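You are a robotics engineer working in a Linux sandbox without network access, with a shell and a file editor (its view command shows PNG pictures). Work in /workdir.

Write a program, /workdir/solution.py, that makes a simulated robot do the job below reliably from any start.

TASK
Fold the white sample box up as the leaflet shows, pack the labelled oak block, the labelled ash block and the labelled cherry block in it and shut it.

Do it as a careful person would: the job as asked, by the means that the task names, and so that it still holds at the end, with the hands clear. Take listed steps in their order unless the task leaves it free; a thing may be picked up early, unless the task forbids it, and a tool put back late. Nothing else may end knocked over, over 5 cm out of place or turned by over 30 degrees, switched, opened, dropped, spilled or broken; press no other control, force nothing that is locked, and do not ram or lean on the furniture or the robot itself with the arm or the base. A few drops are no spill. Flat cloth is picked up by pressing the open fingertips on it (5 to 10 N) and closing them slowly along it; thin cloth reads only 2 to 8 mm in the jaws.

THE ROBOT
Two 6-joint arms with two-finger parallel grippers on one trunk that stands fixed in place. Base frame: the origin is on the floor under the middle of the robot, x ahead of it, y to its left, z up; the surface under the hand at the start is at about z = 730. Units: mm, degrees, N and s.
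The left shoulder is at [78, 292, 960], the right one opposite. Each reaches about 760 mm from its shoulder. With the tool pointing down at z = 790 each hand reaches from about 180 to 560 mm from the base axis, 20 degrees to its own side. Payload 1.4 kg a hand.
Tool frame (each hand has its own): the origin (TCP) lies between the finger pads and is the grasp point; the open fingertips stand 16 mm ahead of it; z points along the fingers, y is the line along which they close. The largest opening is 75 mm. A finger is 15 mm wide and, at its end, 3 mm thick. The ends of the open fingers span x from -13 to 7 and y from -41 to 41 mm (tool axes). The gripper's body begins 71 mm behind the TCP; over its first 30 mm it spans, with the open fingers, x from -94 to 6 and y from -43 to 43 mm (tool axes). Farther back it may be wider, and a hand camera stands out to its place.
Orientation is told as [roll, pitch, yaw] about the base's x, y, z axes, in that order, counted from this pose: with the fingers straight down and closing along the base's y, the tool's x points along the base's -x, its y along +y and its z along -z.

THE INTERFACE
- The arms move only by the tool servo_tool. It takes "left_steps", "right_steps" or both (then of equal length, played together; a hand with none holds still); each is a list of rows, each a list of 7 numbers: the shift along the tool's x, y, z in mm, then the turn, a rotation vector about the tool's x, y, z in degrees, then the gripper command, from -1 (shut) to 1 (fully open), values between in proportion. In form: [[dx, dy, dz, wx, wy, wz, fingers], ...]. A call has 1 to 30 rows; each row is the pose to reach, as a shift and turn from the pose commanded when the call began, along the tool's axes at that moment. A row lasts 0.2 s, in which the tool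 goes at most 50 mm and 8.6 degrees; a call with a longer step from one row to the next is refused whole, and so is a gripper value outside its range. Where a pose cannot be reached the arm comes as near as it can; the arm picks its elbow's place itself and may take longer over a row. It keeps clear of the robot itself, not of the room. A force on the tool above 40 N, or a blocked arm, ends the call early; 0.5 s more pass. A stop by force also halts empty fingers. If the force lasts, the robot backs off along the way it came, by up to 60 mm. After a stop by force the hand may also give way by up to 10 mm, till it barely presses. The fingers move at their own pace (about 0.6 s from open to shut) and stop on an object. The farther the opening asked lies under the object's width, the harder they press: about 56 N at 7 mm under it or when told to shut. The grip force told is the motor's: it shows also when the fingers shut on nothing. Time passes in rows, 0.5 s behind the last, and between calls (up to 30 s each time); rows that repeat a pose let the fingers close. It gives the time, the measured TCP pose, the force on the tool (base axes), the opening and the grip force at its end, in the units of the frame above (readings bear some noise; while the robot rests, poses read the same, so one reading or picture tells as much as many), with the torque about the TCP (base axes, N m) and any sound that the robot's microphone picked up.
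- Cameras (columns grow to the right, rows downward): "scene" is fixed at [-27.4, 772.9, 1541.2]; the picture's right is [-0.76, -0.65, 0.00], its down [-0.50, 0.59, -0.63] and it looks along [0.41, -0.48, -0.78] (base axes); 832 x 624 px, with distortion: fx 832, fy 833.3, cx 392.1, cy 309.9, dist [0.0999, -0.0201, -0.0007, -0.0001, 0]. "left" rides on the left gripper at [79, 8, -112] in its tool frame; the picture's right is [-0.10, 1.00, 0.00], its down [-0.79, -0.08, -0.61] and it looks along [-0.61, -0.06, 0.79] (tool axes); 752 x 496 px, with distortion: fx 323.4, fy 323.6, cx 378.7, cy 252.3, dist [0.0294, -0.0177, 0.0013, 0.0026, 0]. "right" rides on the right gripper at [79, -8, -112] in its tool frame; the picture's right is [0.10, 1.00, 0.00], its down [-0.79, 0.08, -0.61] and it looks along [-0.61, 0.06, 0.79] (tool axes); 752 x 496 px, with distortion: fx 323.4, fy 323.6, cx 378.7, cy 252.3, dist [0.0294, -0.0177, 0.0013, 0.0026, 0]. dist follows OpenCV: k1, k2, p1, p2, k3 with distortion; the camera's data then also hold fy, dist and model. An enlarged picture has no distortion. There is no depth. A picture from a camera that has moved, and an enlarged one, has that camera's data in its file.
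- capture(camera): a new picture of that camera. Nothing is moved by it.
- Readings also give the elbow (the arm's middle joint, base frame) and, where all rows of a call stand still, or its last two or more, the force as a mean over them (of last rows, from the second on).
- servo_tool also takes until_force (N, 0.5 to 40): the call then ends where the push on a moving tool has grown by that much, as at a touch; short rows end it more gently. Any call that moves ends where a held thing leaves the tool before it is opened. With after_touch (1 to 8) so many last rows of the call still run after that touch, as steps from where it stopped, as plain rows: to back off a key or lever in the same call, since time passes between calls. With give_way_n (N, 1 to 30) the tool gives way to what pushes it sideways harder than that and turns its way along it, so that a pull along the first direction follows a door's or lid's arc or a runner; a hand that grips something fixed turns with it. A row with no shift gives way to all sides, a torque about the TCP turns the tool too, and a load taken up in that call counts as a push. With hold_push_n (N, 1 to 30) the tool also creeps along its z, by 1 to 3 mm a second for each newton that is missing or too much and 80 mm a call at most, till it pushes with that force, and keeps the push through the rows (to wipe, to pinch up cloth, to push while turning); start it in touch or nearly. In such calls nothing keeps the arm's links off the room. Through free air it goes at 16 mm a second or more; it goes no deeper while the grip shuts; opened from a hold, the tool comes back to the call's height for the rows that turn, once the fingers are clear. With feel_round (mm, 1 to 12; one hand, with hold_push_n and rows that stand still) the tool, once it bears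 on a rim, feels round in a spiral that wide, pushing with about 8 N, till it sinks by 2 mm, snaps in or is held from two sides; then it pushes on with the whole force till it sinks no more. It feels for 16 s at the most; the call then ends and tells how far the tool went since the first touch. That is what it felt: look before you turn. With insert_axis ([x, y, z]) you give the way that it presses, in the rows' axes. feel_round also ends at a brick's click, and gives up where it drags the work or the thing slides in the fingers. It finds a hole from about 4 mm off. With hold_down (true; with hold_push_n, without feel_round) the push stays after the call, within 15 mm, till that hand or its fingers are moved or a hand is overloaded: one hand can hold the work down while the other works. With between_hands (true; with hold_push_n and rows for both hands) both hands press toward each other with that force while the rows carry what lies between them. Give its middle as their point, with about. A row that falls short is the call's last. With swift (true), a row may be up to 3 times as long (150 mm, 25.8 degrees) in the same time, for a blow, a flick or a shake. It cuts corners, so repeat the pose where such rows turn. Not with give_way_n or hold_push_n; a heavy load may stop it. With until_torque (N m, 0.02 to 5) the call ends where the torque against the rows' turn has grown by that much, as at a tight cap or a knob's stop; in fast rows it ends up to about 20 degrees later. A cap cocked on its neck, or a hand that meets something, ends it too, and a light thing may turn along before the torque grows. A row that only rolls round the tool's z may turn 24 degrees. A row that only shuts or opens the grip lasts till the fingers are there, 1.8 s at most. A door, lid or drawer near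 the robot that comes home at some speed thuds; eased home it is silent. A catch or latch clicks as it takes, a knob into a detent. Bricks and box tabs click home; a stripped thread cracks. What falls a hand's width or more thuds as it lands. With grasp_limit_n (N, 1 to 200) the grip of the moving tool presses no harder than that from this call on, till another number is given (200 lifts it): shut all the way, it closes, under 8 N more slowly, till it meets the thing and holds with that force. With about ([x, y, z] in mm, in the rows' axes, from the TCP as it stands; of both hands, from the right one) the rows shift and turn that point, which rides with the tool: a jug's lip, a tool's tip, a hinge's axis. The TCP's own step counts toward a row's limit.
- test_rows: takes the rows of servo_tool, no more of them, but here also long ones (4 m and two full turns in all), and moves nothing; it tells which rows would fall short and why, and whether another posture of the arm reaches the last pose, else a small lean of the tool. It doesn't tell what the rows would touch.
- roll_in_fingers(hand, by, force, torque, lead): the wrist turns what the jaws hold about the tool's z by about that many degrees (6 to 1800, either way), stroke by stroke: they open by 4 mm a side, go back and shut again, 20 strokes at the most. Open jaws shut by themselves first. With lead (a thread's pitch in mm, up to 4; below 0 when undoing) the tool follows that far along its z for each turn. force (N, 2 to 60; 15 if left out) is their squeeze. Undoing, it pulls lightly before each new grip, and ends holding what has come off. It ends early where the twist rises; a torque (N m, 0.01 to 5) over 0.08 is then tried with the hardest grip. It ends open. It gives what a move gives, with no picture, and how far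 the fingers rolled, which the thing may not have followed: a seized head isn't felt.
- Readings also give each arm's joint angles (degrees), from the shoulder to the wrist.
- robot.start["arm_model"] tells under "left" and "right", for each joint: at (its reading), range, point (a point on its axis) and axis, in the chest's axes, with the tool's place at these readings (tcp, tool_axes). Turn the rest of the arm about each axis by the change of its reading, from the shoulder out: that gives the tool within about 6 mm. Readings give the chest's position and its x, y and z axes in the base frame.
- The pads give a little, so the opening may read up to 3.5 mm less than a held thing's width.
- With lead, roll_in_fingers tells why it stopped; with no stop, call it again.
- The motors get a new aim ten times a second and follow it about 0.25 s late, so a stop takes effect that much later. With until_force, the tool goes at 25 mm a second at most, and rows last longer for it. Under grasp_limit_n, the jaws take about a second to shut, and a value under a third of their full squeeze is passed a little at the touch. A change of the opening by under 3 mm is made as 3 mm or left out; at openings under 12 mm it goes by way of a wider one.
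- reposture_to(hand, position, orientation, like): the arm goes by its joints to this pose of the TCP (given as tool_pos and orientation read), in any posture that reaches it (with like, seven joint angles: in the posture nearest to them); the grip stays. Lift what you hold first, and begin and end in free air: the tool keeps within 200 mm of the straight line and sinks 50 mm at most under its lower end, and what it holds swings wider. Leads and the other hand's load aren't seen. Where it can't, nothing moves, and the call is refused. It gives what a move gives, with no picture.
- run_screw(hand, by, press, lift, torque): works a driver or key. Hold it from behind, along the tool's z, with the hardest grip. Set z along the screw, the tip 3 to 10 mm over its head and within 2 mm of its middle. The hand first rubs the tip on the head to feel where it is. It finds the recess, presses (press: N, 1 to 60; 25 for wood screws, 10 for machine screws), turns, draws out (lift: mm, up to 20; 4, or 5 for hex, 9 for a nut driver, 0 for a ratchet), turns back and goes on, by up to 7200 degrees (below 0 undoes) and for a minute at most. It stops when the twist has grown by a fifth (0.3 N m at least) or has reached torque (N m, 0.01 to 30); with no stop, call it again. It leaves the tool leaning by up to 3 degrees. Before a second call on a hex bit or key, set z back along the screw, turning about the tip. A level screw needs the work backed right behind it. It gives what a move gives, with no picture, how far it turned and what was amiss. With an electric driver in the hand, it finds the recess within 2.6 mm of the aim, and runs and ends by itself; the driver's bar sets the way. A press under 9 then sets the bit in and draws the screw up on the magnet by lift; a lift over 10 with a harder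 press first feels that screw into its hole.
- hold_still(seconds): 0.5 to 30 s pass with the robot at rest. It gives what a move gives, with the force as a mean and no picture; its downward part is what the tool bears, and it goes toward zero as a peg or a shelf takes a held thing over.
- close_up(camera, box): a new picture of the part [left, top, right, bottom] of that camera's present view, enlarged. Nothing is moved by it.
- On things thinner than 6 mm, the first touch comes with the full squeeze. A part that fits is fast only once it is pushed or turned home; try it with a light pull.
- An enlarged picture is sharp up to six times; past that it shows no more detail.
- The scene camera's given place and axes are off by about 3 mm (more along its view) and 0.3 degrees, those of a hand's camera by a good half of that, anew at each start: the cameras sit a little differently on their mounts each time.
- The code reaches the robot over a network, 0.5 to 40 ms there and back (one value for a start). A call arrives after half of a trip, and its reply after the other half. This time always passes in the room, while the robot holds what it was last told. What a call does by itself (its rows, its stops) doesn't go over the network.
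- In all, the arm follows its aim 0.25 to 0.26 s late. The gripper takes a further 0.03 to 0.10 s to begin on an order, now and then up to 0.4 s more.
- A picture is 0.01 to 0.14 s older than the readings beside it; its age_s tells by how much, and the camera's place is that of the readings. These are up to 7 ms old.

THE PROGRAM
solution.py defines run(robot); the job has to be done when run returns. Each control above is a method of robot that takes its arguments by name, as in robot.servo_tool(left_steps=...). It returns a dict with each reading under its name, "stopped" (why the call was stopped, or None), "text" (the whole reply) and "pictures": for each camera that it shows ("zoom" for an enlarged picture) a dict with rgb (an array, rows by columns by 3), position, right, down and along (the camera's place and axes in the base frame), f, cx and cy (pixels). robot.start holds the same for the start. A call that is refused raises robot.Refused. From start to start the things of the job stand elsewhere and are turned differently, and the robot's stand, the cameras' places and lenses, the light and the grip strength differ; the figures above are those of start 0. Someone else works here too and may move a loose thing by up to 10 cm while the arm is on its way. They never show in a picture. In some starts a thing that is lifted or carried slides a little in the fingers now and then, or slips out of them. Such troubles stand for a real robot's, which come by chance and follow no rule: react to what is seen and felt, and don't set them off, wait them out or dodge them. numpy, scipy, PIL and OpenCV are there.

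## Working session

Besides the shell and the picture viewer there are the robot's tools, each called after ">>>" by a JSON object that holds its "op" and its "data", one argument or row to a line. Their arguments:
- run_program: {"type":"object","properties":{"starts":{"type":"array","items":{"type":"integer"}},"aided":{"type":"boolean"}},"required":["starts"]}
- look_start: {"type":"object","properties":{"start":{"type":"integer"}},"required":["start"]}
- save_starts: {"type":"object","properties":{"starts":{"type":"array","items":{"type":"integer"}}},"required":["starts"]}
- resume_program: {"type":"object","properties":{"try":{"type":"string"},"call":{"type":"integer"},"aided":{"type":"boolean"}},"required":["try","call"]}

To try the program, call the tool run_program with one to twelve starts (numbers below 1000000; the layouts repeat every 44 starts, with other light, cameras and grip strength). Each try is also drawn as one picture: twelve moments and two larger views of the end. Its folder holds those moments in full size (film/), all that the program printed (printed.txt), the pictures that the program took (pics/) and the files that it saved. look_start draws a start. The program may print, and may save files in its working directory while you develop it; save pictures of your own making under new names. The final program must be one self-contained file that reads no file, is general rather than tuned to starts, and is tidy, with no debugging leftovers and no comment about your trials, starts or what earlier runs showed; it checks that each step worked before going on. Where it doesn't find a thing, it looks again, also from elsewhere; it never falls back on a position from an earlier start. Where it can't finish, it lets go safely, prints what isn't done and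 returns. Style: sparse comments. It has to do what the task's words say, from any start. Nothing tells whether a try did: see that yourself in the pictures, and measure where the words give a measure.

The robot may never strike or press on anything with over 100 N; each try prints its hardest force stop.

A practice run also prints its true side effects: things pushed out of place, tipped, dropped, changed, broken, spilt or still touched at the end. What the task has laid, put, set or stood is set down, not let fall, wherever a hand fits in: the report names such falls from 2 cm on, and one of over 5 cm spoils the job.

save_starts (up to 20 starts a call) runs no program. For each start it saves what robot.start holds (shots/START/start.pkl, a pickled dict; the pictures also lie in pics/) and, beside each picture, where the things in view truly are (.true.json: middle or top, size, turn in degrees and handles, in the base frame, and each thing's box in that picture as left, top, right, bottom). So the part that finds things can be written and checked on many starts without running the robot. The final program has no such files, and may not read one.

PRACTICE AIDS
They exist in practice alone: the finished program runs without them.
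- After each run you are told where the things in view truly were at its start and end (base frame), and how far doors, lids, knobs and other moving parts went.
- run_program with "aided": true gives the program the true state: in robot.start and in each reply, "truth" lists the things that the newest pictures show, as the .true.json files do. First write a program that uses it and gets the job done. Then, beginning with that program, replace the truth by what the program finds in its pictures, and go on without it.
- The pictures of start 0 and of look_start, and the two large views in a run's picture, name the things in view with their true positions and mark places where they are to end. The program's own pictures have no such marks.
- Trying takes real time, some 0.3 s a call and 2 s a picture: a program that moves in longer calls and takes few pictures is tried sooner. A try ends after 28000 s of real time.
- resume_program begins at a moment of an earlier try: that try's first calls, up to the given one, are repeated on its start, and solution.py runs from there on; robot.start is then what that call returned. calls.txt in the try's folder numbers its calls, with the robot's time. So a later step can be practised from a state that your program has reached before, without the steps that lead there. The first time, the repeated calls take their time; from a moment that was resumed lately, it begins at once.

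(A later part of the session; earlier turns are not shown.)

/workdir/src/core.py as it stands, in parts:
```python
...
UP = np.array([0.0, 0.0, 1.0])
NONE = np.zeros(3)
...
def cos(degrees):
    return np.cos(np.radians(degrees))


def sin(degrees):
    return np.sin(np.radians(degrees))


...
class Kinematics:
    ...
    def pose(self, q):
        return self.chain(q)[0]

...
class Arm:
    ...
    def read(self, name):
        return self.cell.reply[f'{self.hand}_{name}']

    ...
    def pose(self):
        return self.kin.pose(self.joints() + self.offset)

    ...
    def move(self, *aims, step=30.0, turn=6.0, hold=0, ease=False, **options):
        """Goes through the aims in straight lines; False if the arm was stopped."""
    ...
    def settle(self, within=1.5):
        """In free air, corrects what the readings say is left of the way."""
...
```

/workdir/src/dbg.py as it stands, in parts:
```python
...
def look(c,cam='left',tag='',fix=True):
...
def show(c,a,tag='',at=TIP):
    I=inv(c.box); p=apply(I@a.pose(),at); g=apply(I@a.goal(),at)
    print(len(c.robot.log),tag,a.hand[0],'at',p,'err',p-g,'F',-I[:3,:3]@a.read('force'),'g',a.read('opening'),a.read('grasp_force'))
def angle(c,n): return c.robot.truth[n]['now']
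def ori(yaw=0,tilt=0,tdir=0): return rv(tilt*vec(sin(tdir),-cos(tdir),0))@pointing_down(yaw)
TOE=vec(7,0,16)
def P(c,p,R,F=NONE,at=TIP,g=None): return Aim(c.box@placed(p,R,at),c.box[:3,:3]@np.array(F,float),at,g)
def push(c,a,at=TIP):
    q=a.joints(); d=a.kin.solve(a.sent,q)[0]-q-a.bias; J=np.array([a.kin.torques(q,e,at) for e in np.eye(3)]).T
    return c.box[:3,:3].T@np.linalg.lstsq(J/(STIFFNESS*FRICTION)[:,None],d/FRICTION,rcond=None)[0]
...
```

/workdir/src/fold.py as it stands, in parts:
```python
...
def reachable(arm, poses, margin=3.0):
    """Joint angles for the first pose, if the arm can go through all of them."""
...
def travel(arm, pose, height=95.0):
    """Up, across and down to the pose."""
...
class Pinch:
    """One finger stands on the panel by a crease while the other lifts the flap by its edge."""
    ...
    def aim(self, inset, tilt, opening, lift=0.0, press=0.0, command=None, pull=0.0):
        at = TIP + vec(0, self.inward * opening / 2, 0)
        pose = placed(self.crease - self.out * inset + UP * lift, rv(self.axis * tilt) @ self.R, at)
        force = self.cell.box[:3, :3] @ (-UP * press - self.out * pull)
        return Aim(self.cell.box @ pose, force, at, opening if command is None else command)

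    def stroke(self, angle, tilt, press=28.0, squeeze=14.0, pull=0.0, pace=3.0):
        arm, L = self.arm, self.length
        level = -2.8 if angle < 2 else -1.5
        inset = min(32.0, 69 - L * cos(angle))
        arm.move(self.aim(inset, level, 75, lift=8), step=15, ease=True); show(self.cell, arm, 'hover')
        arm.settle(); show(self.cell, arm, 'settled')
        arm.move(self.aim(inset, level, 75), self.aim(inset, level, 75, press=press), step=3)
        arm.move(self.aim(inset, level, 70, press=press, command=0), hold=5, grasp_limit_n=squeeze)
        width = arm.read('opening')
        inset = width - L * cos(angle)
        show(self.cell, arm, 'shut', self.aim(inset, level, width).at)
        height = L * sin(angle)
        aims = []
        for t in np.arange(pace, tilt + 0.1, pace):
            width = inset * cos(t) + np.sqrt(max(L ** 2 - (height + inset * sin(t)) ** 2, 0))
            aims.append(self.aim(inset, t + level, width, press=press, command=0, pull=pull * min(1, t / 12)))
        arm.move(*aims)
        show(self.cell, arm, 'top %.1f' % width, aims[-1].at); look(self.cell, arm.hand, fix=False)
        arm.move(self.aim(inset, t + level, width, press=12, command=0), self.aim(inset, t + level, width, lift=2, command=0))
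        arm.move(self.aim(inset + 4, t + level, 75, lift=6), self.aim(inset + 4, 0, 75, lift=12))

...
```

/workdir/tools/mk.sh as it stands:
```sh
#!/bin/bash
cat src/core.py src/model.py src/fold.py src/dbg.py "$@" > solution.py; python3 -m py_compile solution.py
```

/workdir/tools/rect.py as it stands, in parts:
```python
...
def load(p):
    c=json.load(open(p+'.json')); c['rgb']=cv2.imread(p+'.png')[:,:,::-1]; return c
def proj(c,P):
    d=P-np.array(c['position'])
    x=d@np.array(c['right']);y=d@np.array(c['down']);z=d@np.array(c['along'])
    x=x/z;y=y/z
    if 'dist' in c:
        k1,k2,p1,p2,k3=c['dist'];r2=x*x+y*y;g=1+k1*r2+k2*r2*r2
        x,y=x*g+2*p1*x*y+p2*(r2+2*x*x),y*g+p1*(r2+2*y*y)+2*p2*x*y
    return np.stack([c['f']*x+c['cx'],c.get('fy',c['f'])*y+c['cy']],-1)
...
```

View /workdir/view/a.jpg

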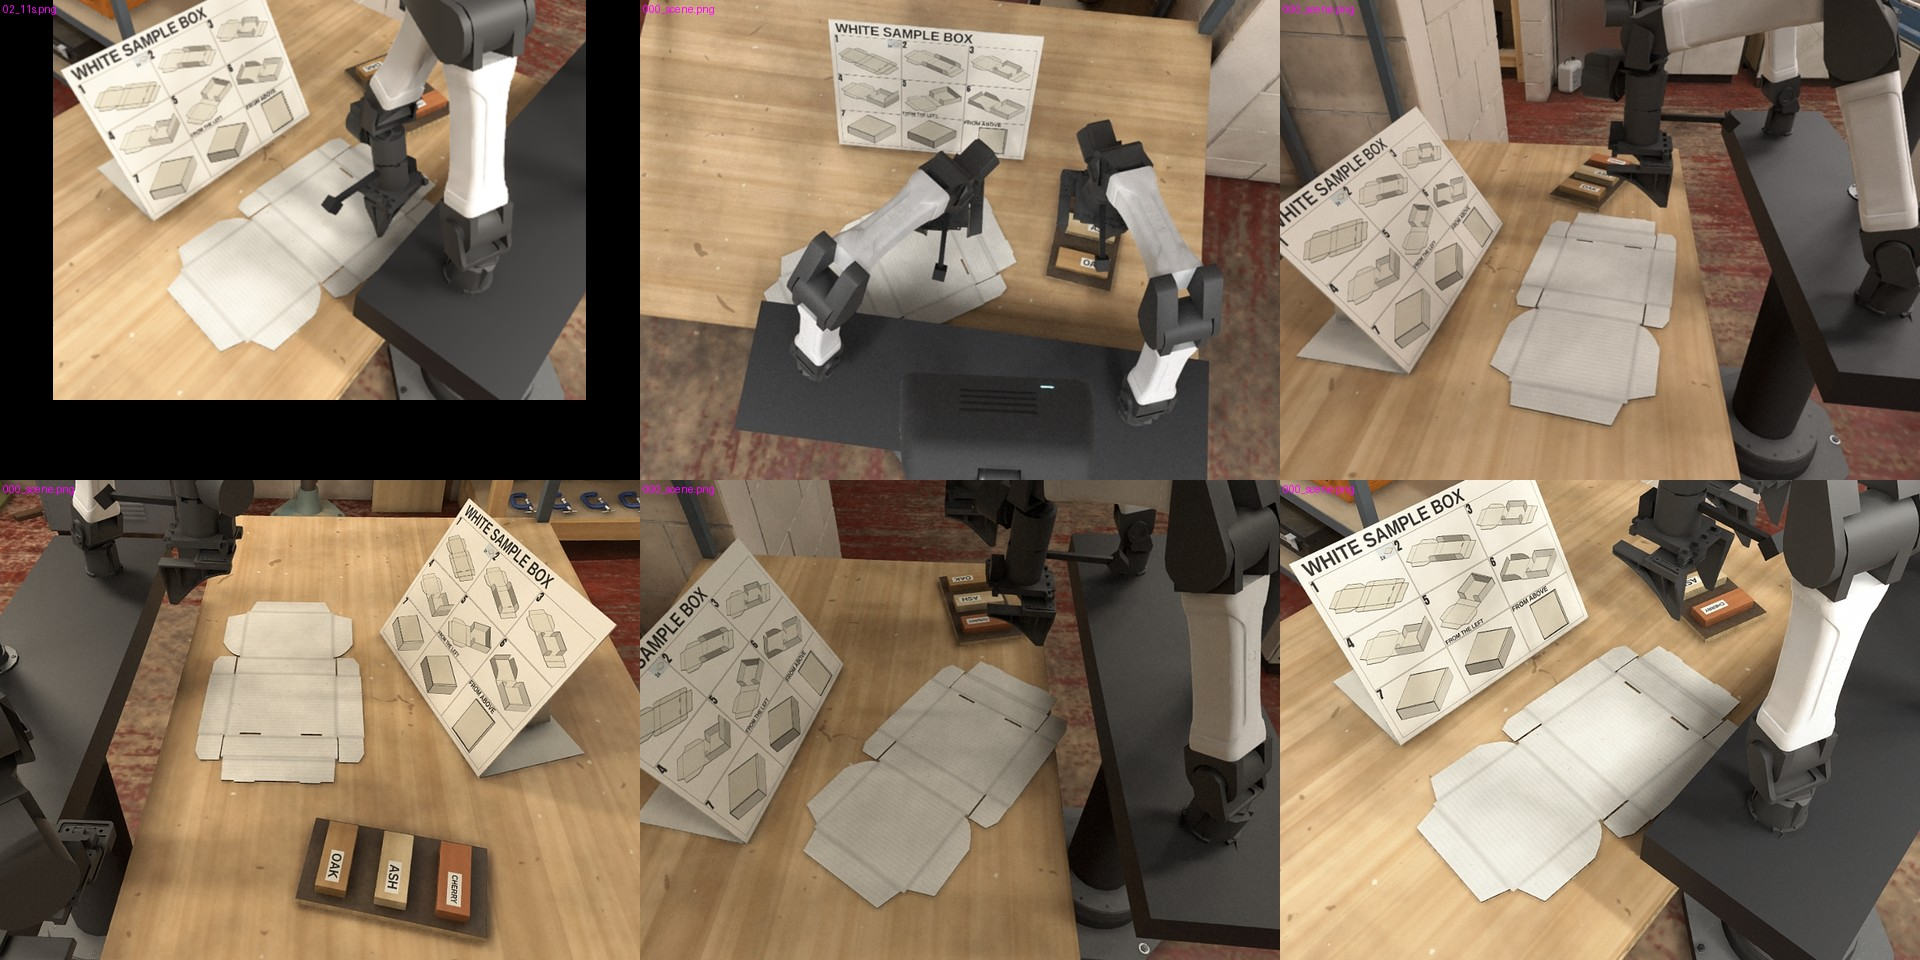

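```bash
cd /workdir; python3 - <<'EOF'
import sys; sys.path.insert(0,'tools')
from rect import *
from scipy.optimize import least_squares
k=832/640
obs={'FL top':[(15,763-640,301),(13,1834-1280,375),(9,1138-640,905-480),(0,1641-1280,838-480)],'FL bot':[(13,1838-1280,402),(9,1136-640,932-480),(0,1644-1280,864-480)],
'FR top':[(15,1209-640,361),(13,1724-1280,110),(9,1071-640,533-480)],'leaf0 BL':[(0,1401-1280,744-480)]}
for n,o in obs.items():
    if len(o)<2: continue
    f=lambda P:np.concatenate([proj(load(f'shots/{s}/pics/000_scene'),P)-[x*k,y*k] for s,x,y in o])
    r=least_squares(f,[130,400,890.]); print(n,r.x.round(),r.fun.round())
EOF
cat > exp/e8.py <<'EOF'
def main(c):
    a=c.arms['left']; r=c.arms['right']; name='right side'; L=47
    p=Pinch(c,a,(96.5,0),(1,0),L,-1)
    travel(a,p.aim(20,0,75,lift=70).pose)
    p.stroke(0,18,press=22); look(c,'left')
    for G in (8,10,12):
        if angle(c,name)>28: break
        p.stroke(angle(c,name),24,press=22,squeeze=G,pull=3.5); look(c,'left')
    Rr=ori(0,35,80)
    a.move(p.aim(20,0,75,lift=70)); a.opening=0
    Rl=ori(0); travel(a,P(c,(156,20,25),Rl,at=TOE).pose)
    r.opening=0; travel(r,P(c,(-30,-55,30),Rr).pose,120); r.move(P(c,(-30,-55,4),Rr),P(c,(-30,-55,3),Rr,(0,0,-14)),step=8)
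    th0=angle(c,name)
    for th in (60,90,120):
        aims=[]
        for t in np.linspace(th0,th,8):
            rad=47 if t<80 else 36
            aims.append(P(c,(96.5+rad*cos(t)+1.5*sin(t),20,1.5+(rad*sin(t)-8 if t<80 else 30)),Rl,(-3,0,1.5*max(0,cos(t))),TOE))
        a.move(P(c,(156,20,max(3,47*sin(th0)-8)),Rl,at=TOE),*aims,step=8); print('push',push(c,a)); look(c,'left',fix=False)
        if th==90: c.robot.hold_still(seconds=10); print('push',push(c,a)); look(c,'left',fix=False)
        a.move(P(c,(156,20,30),Rl,at=TOE),step=10); look(c,'left'); th0=angle(c,name)
    for z,F in ((24,3),(14,6),(7,12)):
        a.move(P(c,(120,20,33),Rl),P(c,(75,20,33),Rl,(-2,0,0)),P(c,(66,20,z),Rl,(-1,0,-F)),step=6); print('push',push(c,a)); look(c,'left',fix=False)
        a.move(P(c,(80,20,36),Rl),P(c,(140,20,36),Rl),step=10); look(c,'left')
    c.robot.hold_still(seconds=25); look(c,'left'); look(c,'scene')
EOF
tools/mk.sh exp/e8.py
```

```text
FL top [166. 427. 846.] [  4.  -2.  -4.   2.   6.  11.   6. -10.]
FL bot [154. 435. 800.] [-8.  4.  9.  4.  3. -8.]
FR top [ 163. -431.  861.] [ 1. -2. -0.  2.  2. -1.]
```

>>> {"op": "run_program", "data": {
  "starts": [0],
  "aided": true
}}

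```text
start 0: the program ran to its end; ended at 151 s after 80 calls; force stops 1, the hardest at 40 N; side effects: none; picture: runs/017_start0/film.png
truly, at the start (base frame, mm): white sample box middle [336.0, 246.0, 731.0], turned -7.0 degrees; labelled oak block middle [517.0, -143.0, 751.0], turned 71.0 degrees; white sample box inside top [336.0, 248.0, 733.0], turned -7.0 degrees; labelled ash block middle [441.0, -117.0, 751.0], turned 71.0 degrees; labelled cherry block middle [366.0, -90.0, 751.0], turned 71.0 degrees; order board middle [441.0, -117.0, 736.0], turned 71.0 degrees; white sample box inner wall middle [317.0, 82.0, 731.0], turned to 0.0 degrees (shut 90.0, open 0.0); white sample box front wall middle [324.0, 136.0, 731.0], turned to -0.0 degrees (shut 90.0, open 0.0); white sample box wall top middle [320.0, 109.0, 731.0], turned to -0.0 degrees (shut 90.0, open 0.0); white sample box left front ear middle [204.0, 148.0, 731.0], turned to -0.0 degrees (shut 90.0, open 0.0); white sample box left side middle [216.0, 260.0, 731.0], turned to 0.0 degrees (shut 90.0, open 0.0); white sample box right front ear middle [443.0, 121.0, 731.0], turned to -0.0 degrees (shut 90.0, open 0.0); white sample box right side middle [456.0, 232.0, 731.0], turned to 0.0 degrees (shut 90.0, open 0.0); white sample box back wall middle [349.0, 356.0, 731.0], turned to -0.0 degrees (shut 90.0, open 0.0); white sample box left back ear middle [229.0, 369.0, 731.0], turned to 0.0 degrees (shut 90.0, open 0.0); white sample box right back ear middle [469.0, 342.0, 731.0], turned to 0.0 degrees (shut 90.0, open 0.0)
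truly, at the end (base frame, mm): white sample box middle [191.0, 281.0, 732.0], turned -17.0 degrees; labelled oak block middle [517.0, -143.0, 751.0], turned 71.0 degrees; labelled ash block middle [441.0, -117.0, 751.0], turned 71.0 degrees; labelled cherry block middle [366.0, -90.0, 751.0], turned 71.0 degrees; white sample box right side middle [306.0, 247.0, 737.0], turned to 13.5 degrees (shut 90.0, open 0.0); white sample box right front ear middle [274.0, 139.0, 737.0], turned to 0.0 degrees (shut 90.0, open 0.0); white sample box front wall middle [159.0, 175.0, 732.0], turned to 0.0 degrees (shut 90.0, open 0.0); white sample box right back ear middle [337.0, 352.0, 737.0], turned to 0.0 degrees (shut 90.0, open 0.0); white sample box wall top middle [152.0, 149.0, 732.0], turned to 0.0 degrees (shut 90.0, open 0.0); white sample box inner wall middle [144.0, 123.0, 732.0], turned to 0.0 degrees (shut 90.0, open 0.0); white sample box back wall middle [223.0, 387.0, 731.0], turned to -0.0 degrees (shut 90.0, open 0.0); white sample box right lid wing middle [360.0, 460.0, 732.0], turned to 0.0 degrees (shut 90.0, open 0.0); white sample box lid middle [253.0, 488.0, 731.0], turned to 0.0 degrees (shut 90.0, open 0.0); white sample box left back ear middle [107.0, 421.0, 732.0], turned to 0.1 degrees (shut 90.0, open 0.0); box leaflet middle [661.0, 278.0, 863.0], turned -94.0 degrees; white sample box left lid wing middle [148.0, 523.0, 732.0], turned to 0.0 degrees (shut 90.0, open 0.0)
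truly, parts that move: white sample box inner wall turns from 90 (shut) to 0 (open) degrees: 0 at the start, 0 to 0 on the way, 0 at the end; white sample box front wall turns from 90 (shut) to 0 (open) degrees: -0 at the start, -0 to 0.1 on the way, 0 at the end; white sample box wall top turns from 90 (shut) to 0 (open) degrees: -0 at the start, -0 to -0 on the way, 0 at the end; white sample box left front ear turns from 90 (shut) to 0 (open) degrees: -0 at the start, -0 to 0.1 on the way, -0 at the end; white sample box left side turns from 90 (shut) to 0 (open) degrees: 0 at the start, 0 to 0 on the way, 0 at the end; white sample box right front ear turns from 90 (shut) to 0 (open) degrees: -0 at the start, -0 to -0 on the way, 0 at the end; white sample box right side turns from 90 (shut) to 0 (open) degrees: 0 at the start, 0 to 35.5 on the way, 13.5 at the end; white sample box back wall turns from 90 (shut) to 0 (open) degrees: -0 at the start, -0 to -0 on the way, -0 at the end
.8] g 74.5 0.1
18 shut l at [73.5 -3.  -0.6] err [-0.  -3.  -3.7] F [ -4.6   0.  -16.1] g 71.5 5.4
19 top 67.3 l at [54.7 -4.3 -4.5] err [-17.   -4.3  -7.5] F [ -4.6  -1.1 -14.9] g 49.9 0.1
20  +side=9 ([327.0, 246.0, 731.0], -7.0, 0)
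23  +side=9 ([329.0, 246.0, 732.0], -7.0, 0)
24 hover l at [114.7  -2.2  11.9] err [ 3.4 -2.2  1.8] F [ 1.8 -0.9 -1.9] g 75.0 0.1
26 settled l at [112.   -1.4   9. ] err [ 0.6 -1.4 -1. ] F [ 1.9  0.  -0.7] g 75.0 0.2
28 shut l at [73.4 -2.5 -0.7] err [-0.1 -2.5 -3.7] F [ -3.2   0.4 -16.5] g 70.8 9.9
  !! 29 stopped in row 8 (left hand): the force on the tool passed its limit at 40 N (the readings are from after the stop); the commanded pose is now the measured one {}
29 top 65.9 l at [78.6 -0.9  3. ] err [0. 0. 0.] F [-1.  -0.  -0.4] g 60.2 0.0
30  +side=14 ([325.0, 246.0, 731.0], -7.0, 0)
33  +side=11 ([321.0, 247.0, 732.0], -8.0, 0)
34 hover l at [105.3  -1.1   8.7] err [-5.9 -1.1 -1.3] F [ 3.4 -1.1 -2.2] g 74.5 0.0
36 settled l at [111.7  -0.2   9.8] err [ 0.5 -0.2 -0.2] F [-2.9  0.3  3. ] g 74.5 0.0
38 shut l at [71.  -1.2 -1.3] err [-1.5 -1.2 -4.3] F [ -2.5   0.1 -18.7] g 72.5 8.8
39 top 66.9 l at [50.3 -6.1 -2.8] err [-19.9  -6.1  -5.8] F [ -7.   -0.2 -15.8] g 56.4 4.9
40  +side=35 ([298.0, 249.0, 731.0], -9.0, 0)
43  +side=17 ([286.0, 252.0, 732.0], -10.0, 0)
  !! 50 None {'right hand out of reach, approached as far as the arm can': "row 3 (row 3: the arm would meet the robot's body; short by 23.0 mm and 0.0 degrees)"}
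  !! 51 None {'right hand out of reach, approached as far as the arm can': "row 1 (row 1: the arm would meet the robot's body; short by 16.0 mm and 1.0 degrees)"}
push [0.6 0.3 1. ]
53  +side=15 ([255.0, 260.0, 732.0], -12.0, 0)
55  +side=15 ([255.0, 260.0, 732.0], -12.0, 0)
push [ 0.6  0.3 -0.1]
57  +side=14 ([222.0, 270.0, 732.0], -14.0, 0)
push [ 0.6  0.3 -0.1]
59  +side=14 ([222.0, 270.0, 732.0], -14.0, 0)
61  +side=14 ([222.0, 270.0, 732.0], -14.0, 0)
push [ 0.2  0.4 -2.5]
63  +side=14 ([191.0, 281.0, 732.0], -17.0, 0)
65  +side=14 ([191.0, 281.0, 732.0], -17.0, 0)
push [-0.3  0.3 -6.7]
67  +side=14 ([191.0, 281.0, 732.0], -17.0, 0)
69  +side=14 ([191.0, 281.0, 732.0], -17.0, 0)
push [-0.4  0.3 -7.1]
71  +side=14 ([191.0, 281.0, 732.0], -17.0, 0)
73  +side=14 ([191.0, 281.0, 732.0], -17.0, 0)
push [-0.3  0.1 -7.9]
75  +side=14 ([191.0, 281.0, 732.0], -17.0, 0)
77  +side=14 ([191.0, 281.0, 732.0], -17.0, 0)
79  +side=14 ([191.0, 281.0, 732.0], -17.0, 0)
80  +side=14 ([191.0, 281.0, 732.0], -17.0, 0)
```

```bash
cd /workdir; head -14 $(ls -d runs/* | tail -1)/printed.txt
```

```text
4 hover l at [114.7  -0.4   9.4] err [ 2.8 -0.4  0.3] F [ 5.  -0.7 -1.3] g 75.0 0.1
6 settled l at [114.2   0.1  12.1] err [2.3 0.1 3. ] F [2.5 0.8 1.3] g 75.0 0.1
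8 shut l at [80.6 -2.1 -0.7] err [ 3.9 -2.2 -3.6] F [ -2.5   0.2 -16.9] g 65.6 12.8
9 top 64.3 l at [74.4 -4.1 -2. ] err [-3.5 -4.1 -5. ] F [ -4.8  -0.6 -13. ] g 49.3 0.0
10  +side=5 ([336.0, 246.0, 731.0], -7.0, 0)
13  +side=5 ([338.0, 245.0, 732.0], -6.0, 0)
14 hover l at [114.   -0.7  11.6] err [ 2.2 -0.7  1.6] F [ 5.1  0.4 -0.7] g 74.5 0.1
16 settled l at [110.    0.5   8.5] err [-1.8  0.5 -1.6] F [ 1.9  0.2 -1.8] g 74.5 0.1
18 shut l at [73.5 -3.  -0.6] err [-0.  -3.  -3.7] F [ -4.6   0.  -16.1] g 71.5 5.4
19 top 67.3 l at [54.7 -4.3 -4.5] err [-17.   -4.3  -7.5] F [ -4.6  -1.1 -14.9] g 49.9 0.1
20  +side=9 ([327.0, 246.0, 731.0], -7.0, 0)
23  +side=9 ([329.0, 246.0, 732.0], -7.0, 0)
24 hover l at [114.7  -2.2  11.9] err [ 3.4 -2.2  1.8] F [ 1.8 -0.9 -1.9] g 75.0 0.1
26 settled l at [112.   -1.4   9. ] err [ 0.6 -1.4 -1. ] F [ 1.9  0.  -0.7] g 75.0 0.2
```

```bash
cd /workdir
python3 - <<'EOF'
s=open('src/fold.py').read()
s=s.replace("force = self.cell.box[:3, :3] @ (-UP * press - self.out * pull)","force = self.cell.box[:3, :3] @ (-UP * press - self.out * pull + 0.25 * press * pose[:3, 2])")
s=s.replace("""        arm.move(self.aim(inset, level, 75, lift=8), step=15, ease=True); show(self.cell, arm, 'hover')
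        arm.settle(); show(self.cell, arm, 'settled')
        arm.move(self.aim(inset, level, 75), self.aim(inset, level, 75, press=press), step=3)
""","""        self.stand(inset, level, press)
""")
s=s.replace("    def stroke(","""    def stand(self, inset, tilt, press):
        self.arm.move(self.aim(inset, tilt, 75, lift=8), step=15, ease=True)
        self.arm.settle()
        self.arm.move(self.aim(inset, tilt, 75), self.aim(inset, tilt, 75, press=2), self.aim(inset, tilt, 75, press=4),
                      self.aim(inset, tilt, 75, press=press), step=3)

    def crease_over(self, angle, press=14.0):
        arm = self.arm
        inset = self.length + 7
        self.stand(inset, 0, press)
        aims = []
        for a in np.linspace(70, angle, 10):
            reach = min(26.0, 10 + (a - 70) * 0.4)
            x, z = inset + reach * cos(a) + 3 * sin(a), reach * sin(a) - 3 * cos(a)
            aims.append(self.aim(inset, np.degrees(np.arctan2(z, x)), np.hypot(x, z), press=press))
        arm.move(*aims, turn=3, grasp_limit_n=25)
        show(self.cell, arm, 'over', aims[-1].at); look(self.cell, arm.hand, fix=False)
        arm.move(aims[-1]._replace(force=NONE))
        arm.move(self.aim(inset, 20, np.hypot(x, z), lift=50), step=12)
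        arm.move(self.aim(inset, 0, 75, lift=55))

    def stroke(""")
open('src/fold.py','w').write(s)
EOF
cat > exp/e6.py <<'EOF'
def fold(c,a,name,crease,out,L,overs,**kw):
    best=None
    for flip in (1,-1):
        p=Pinch(c,a,crease,out,L,flip); q=reachable(a,[p.aim(5,0,60,lift=90).pose,p.aim(5,0,60).pose,p.aim(5,35,60).pose])
        if q is not None and (best is None or abs(q[5])<best[0]): best=(abs(q[5]),p)
    p=best[1]; a.opening=75
    travel(a,p.aim(20,0,75,lift=70).pose); look(c,a.hand,name)
    p.stroke(0,16,press=20,squeeze=13,pace=2); look(c,a.hand)
    for _ in range(3):
        th=angle(c,name)
        if th>45: break
        p.stroke(th,28,press=20,pace=2,**kw); look(c,a.hand)
    if angle(c,name)>45:
        for o in overs: p.crease_over(o); look(c,a.hand)
def main(c):
    L=c.arms['left']
    fold(c,L,'right lid wing',(92.2,230),(1,0),39.5,(130,150,170),squeeze=9,pull=2)
    fold(c,L,'right side',(96.5,0),(1,0),47,(130,150),squeeze=9,pull=2)
EOF
tools/mk.sh exp/e6.py; cat > tools/pr.sh <<'EOF'
#!/bin/bash
# printed.txt of the newest run, without the part that the tool's reply showed
f=$(ls -d runs/* | tail -1)/printed.txt; n=$(wc -c <$f); [ $n -gt 2000 ] && head -c $((n-1950)) $f
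EOF
chmod +x tools/pr.sh
```

```text
(no output)
```

>>> {"op": "run_program", "data": {
  "starts": [0],
  "aided": true
}}

```text
start 0: the program ran to its end; ended at 166 s after 103 calls; force stops 0; side effects: none; picture: runs/018_start0/film.png
truly, at the start (base frame, mm): white sample box middle [336.0, 246.0, 731.0], turned -7.0 degrees; labelled oak block middle [517.0, -143.0, 751.0], turned 71.0 degrees; white sample box inside top [336.0, 248.0, 733.0], turned -7.0 degrees; labelled ash block middle [441.0, -117.0, 751.0], turned 71.0 degrees; labelled cherry block middle [366.0, -90.0, 751.0], turned 71.0 degrees; order board middle [441.0, -117.0, 736.0], turned 71.0 degrees; white sample box inner wall middle [317.0, 82.0, 731.0], turned to 0.0 degrees (shut 90.0, open 0.0); white sample box front wall middle [324.0, 136.0, 731.0], turned to -0.0 degrees (shut 90.0, open 0.0); white sample box wall top middle [320.0, 109.0, 731.0], turned to -0.0 degrees (shut 90.0, open 0.0); white sample box left front ear middle [204.0, 148.0, 731.0], turned to -0.0 degrees (shut 90.0, open 0.0); white sample box left side middle [216.0, 260.0, 731.0], turned to 0.0 degrees (shut 90.0, open 0.0); white sample box right front ear middle [443.0, 121.0, 731.0], turned to -0.0 degrees (shut 90.0, open 0.0); white sample box right side middle [456.0, 232.0, 731.0], turned to 0.0 degrees (shut 90.0, open 0.0); white sample box back wall middle [349.0, 356.0, 731.0], turned to -0.0 degrees (shut 90.0, open 0.0); white sample box left back ear middle [229.0, 369.0, 731.0], turned to 0.0 degrees (shut 90.0, open 0.0); white sample box right back ear middle [469.0, 342.0, 731.0], turned to 0.0 degrees (shut 90.0, open 0.0)
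truly, at the end (base frame, mm): white sample box middle [217.0, 214.0, 732.0], turned 10.0 degrees; labelled oak block middle [517.0, -143.0, 751.0], turned 71.0 degrees; white sample box inside top [217.0, 215.0, 733.0], turned 10.0 degrees; labelled ash block middle [441.0, -117.0, 751.0], turned 71.0 degrees; labelled cherry block middle [366.0, -90.0, 751.0], turned 71.0 degrees; white sample box right side middle [333.0, 235.0, 742.0], turned to 25.7 degrees (shut 90.0, open 0.0); white sample box right back ear middle [313.0, 343.0, 742.0], turned to 0.0 degrees (shut 90.0, open 0.0); white sample box right front ear middle [353.0, 124.0, 742.0], turned to 0.0 degrees (shut 90.0, open 0.0); white sample box back wall middle [197.0, 323.0, 732.0], turned to 0.3 degrees (shut 90.0, open 0.0); white sample box front wall middle [237.0, 105.0, 732.0], turned to 0.1 degrees (shut 90.0, open 0.0); white sample box wall top middle [242.0, 78.0, 732.0], turned to -0.0 degrees (shut 90.0, open 0.0); white sample box inner wall middle [247.0, 51.0, 732.0], turned to -0.0 degrees (shut 90.0, open 0.0); white sample box right lid wing middle [269.0, 446.0, 750.0], turned to 87.3 degrees (shut 90.0, open 0.0); order board middle [441.0, -117.0, 736.0], turned 71.0 degrees; white sample box lid middle [178.0, 426.0, 732.0], turned to -0.3 degrees (shut 90.0, open 0.0); white sample box left side middle [98.0, 192.0, 732.0], turned to 0.6 degrees (shut 90.0, open 0.0)
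truly, parts that move: white sample box inner wall turns from 90 (shut) to 0 (open) degrees: 0 at the start, 0 to 0 on the way, -0 at the end; white sample box front wall turns from 90 (shut) to 0 (open) degrees: -0 at the start, -0 to 1 on the way, 0.1 at the end; white sample box wall top turns from 90 (shut) to 0 (open) degrees: -0 at the start, -0 to -0 on the way, -0 at the end; white sample box left front ear turns from 90 (shut) to 0 (open) degrees: -0 at the start, -0 to -0 on the way, -0 at the end; white sample box left side turns from 90 (shut) to 0 (open) degrees: 0 at the start, 0 to 0.9 on the way, 0.6 at the end; white sample box right front ear turns from 90 (shut) to 0 (open) degrees: -0 at the start, -0 to -0 on the way, 0 at the end; white sample box right side turns from 90 (shut) to 0 (open) degrees: 0 at the start, 0 to 56.2 on the way, 25.7 at the end; white sample box back wall turns from 90 (shut) to 0 (open) degrees: -0 at the start, -0.1 to 0.4 on the way, 0.3 at the end
] err [-0.4  4.1 -3.5] F [ -2.7  -1.1 -20.8] g 67.4 11.5
11  +wing=26 ([338.0, 246.0, 732.0], -7.0, 0)
14  +wing=8 ([339.0, 246.0, 732.0], -7.0, 0)
19 shut l at [ 58.1 231.3  -1.3] err [-2.4  1.3 -4.3] F [ -2.3  -1.7 -20.9] g 73.6 8.5
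20 top 63.3 l at [ 55.9 230.3  -3. ] err [-1.8  0.3 -6. ] F [ -3.3  -0.  -19.1] g 56.6 7.1
21  +wing=58 ([338.0, 246.0, 732.0], -7.0, 0)
24  +wing=27 ([333.0, 245.0, 732.0], -5.0, 0)
28 shut l at [ 58.7 232.1  -1.1] err [-1.2  2.1 -4.1] F [ -3.1  -1.6 -22. ] g 70.6 8.4
29 top 50.2 l at [ 54.5 230.3  -3. ] err [-2.2  0.3 -6. ] F [ -5.6  -1.8 -14.2] g 41.0 0.4
30  +wing=94 ([333.0, 245.0, 732.0], -5.0, 0)
33  +wing=55 ([315.0, 241.0, 732.0], -3.0, 0)
36 over l at [ 44.4 230.5   0.7] err [-1.3  0.5 -2.3] F [  1.6  -0.4 -19.4] g 38.3 0.1
37  +wing=123 ([316.0, 241.0, 732.0], -3.0, 0)
41  +wing=65 ([302.0, 233.0, 732.0], 4.0, 0)
46 over l at [ 48.1 231.    2.5] err [ 2.4  1.  -0.5] F [-0.7 -1.1 -4. ] g 29.8 0.6
47  +wing=140 ([303.0, 234.0, 732.0], 4.0, 0)
51  +wing=74 ([290.0, 226.0, 732.0], 10.0, 0)
54 over l at [ 49.3 231.1   1.5] err [ 3.6  1.1 -1.5] F [  0.8  -0.3 -12.4] g 22.2 0.1
55  +wing=160 ([290.0, 227.0, 732.0], 10.0, 0)
59  +wing=88 ([282.0, 224.0, 732.0], 13.0, 0)
63 right side +wing=88 -side=1 ([282.0, 224.0, 732.0], 13.0, 0)
68 shut l at [76.5 -3.2 -0.9] err [ 1.1 -3.2 -3.8] F [  0.2   0.4 -18.5] g 68.3 13.3
69 top 67.1 l at [76.  -3.9  0.3] err [ 0.8 -3.9 -2.7] F [ -3.1  -0.  -17.9] g 65.9 10.1
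70  +side=22 +wing=88 -side=1 ([284.0, 224.0, 731.0], 13.0, 0)
73  +side=6 +wing=88 -side=1 ([283.0, 224.0, 732.0], 13.0, 0)
78 shut l at [70.7 -1.5 -0.5] err [-2.  -1.5 -3.5] F [ -3.5   0.5 -19. ] g 73.0 5.4
79 top 67.0 l at [67.2 -1.5 -2. ] err [-3.1 -1.5 -5. ] F [ -6.8  -1.5 -10.2] g 57.6 5.9
80  +side=42 front=1 +wing=88 -side=1 ([278.0, 223.0, 731.0], 13.0, 0)
83  +side=17 front=0 +wing=88 -side=1 ([270.0, 222.0, 732.0], 12.0, 0)
88 shut l at [70.6 -0.6 -0.6] err [-1.6 -0.6 -3.6] F [ -4.4   1.3 -18.9] g 70.6 10.9
89 top 61.9 l at [64.6 -2.8 -2.4] err [-6.3 -2.8 -5.4] F [ -4.7  -0.3 -13.3] g 49.3 0.5
90  +side=44 +wing=87 -side=1 ([255.0, 220.0, 731.0], 11.0, 0)
93  +side=22 +wing=87 -side=1 ([242.0, 218.0, 732.0], 12.0, 0)
98 shut l at [68.7 -0.7 -0.5] err [-1.5 -0.7 -3.6] F [ -2.7  -0.3 -19.1] g 71.6 10.8
99 top 60.1 l at [62.5 -4.4 -2.4] err [-5.9 -4.4 -5.4] F [ -3.5  -0.6 -13.1] g 42.2 13.8
100  +side=49 +wing=87 -side=1 ([220.0, 214.0, 731.0], 9.0, 0)
103  +side=26 +wing=87 -side=1 ([217.0, 214.0, 732.0], 10.0, 0)
```

```bash
cd /workdir; tools/pr.sh
```

```text
4 right lid wing  ([336.0, 246.0, 731.0], -7.0, 0)
9 shut l at [ 63.8 233.1  -1.1] err [ 1.   3.1 -4.1] F [ -1.8  -0.6 -20.9] g 69.8 14.7
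10 top 67.7 l at [ 61.5 234.1  -0.5] err [-0.4  4.1 -3.5] F [ -2.7  -1.1 -20.8] g 67.4 11.5
11  +wing=26 ([338.0, 246.0, 732.0], -7.0, 0)
14  +wing=8 ([339.0, 246.0, 732.0], -7.0, 0)
19 shut l at [ 58.1 231.3  -1.3] err [-2.4  1.3 -4.3] F [ -2.3  -1.7 -20.9] g 73.6 8.5
20 top 63.3 l at [ 55.9 230.3  -3. ] err [-1.8  0.3 -6. ] F [ -3.3  -0.  -19.1] g 56.6 7.1
21  +wing=58 ([338.0, 246.0, 732.0], -7.0, 0)
24  +wing=27 ([333.0, 245.0, 732.0], -5.0, 0)
28 shut l at [ 58.7 232.1  -1.1] err [-1.2  2.1 -4.1] F [ -3.1  -1.6 -22. ] g 70.6 8.4
29 top 50.2 l at [ 54.5 230.3  -3. ] err [-2.
```

```bash
cd /workdir && ls . src exp tools runs
```

```text
.:
__pycache__
exp
pics
runs
shots
solution.py
src
start0
tools
view

exp:
e1.py
e2.py
e3.py
e4.py
e5.py
e6.py
e7.py
e8.py

runs:
004_start0
005_start0
006_start0
007_start0
008_start0
009_start0
010_start0
011_start0
012_start0
013_start0
014_start0
015_start0
016_start0
017_start0
018_start0

src:
core.py
dbg.py
dev0.py
dev1.py
fold.py
model.py

tools:
cal1.py
cal2.py
id1.py
jl.py
last.sh
mk.sh
mont.py
pr.sh
rect.py
summ.py
top.py
```

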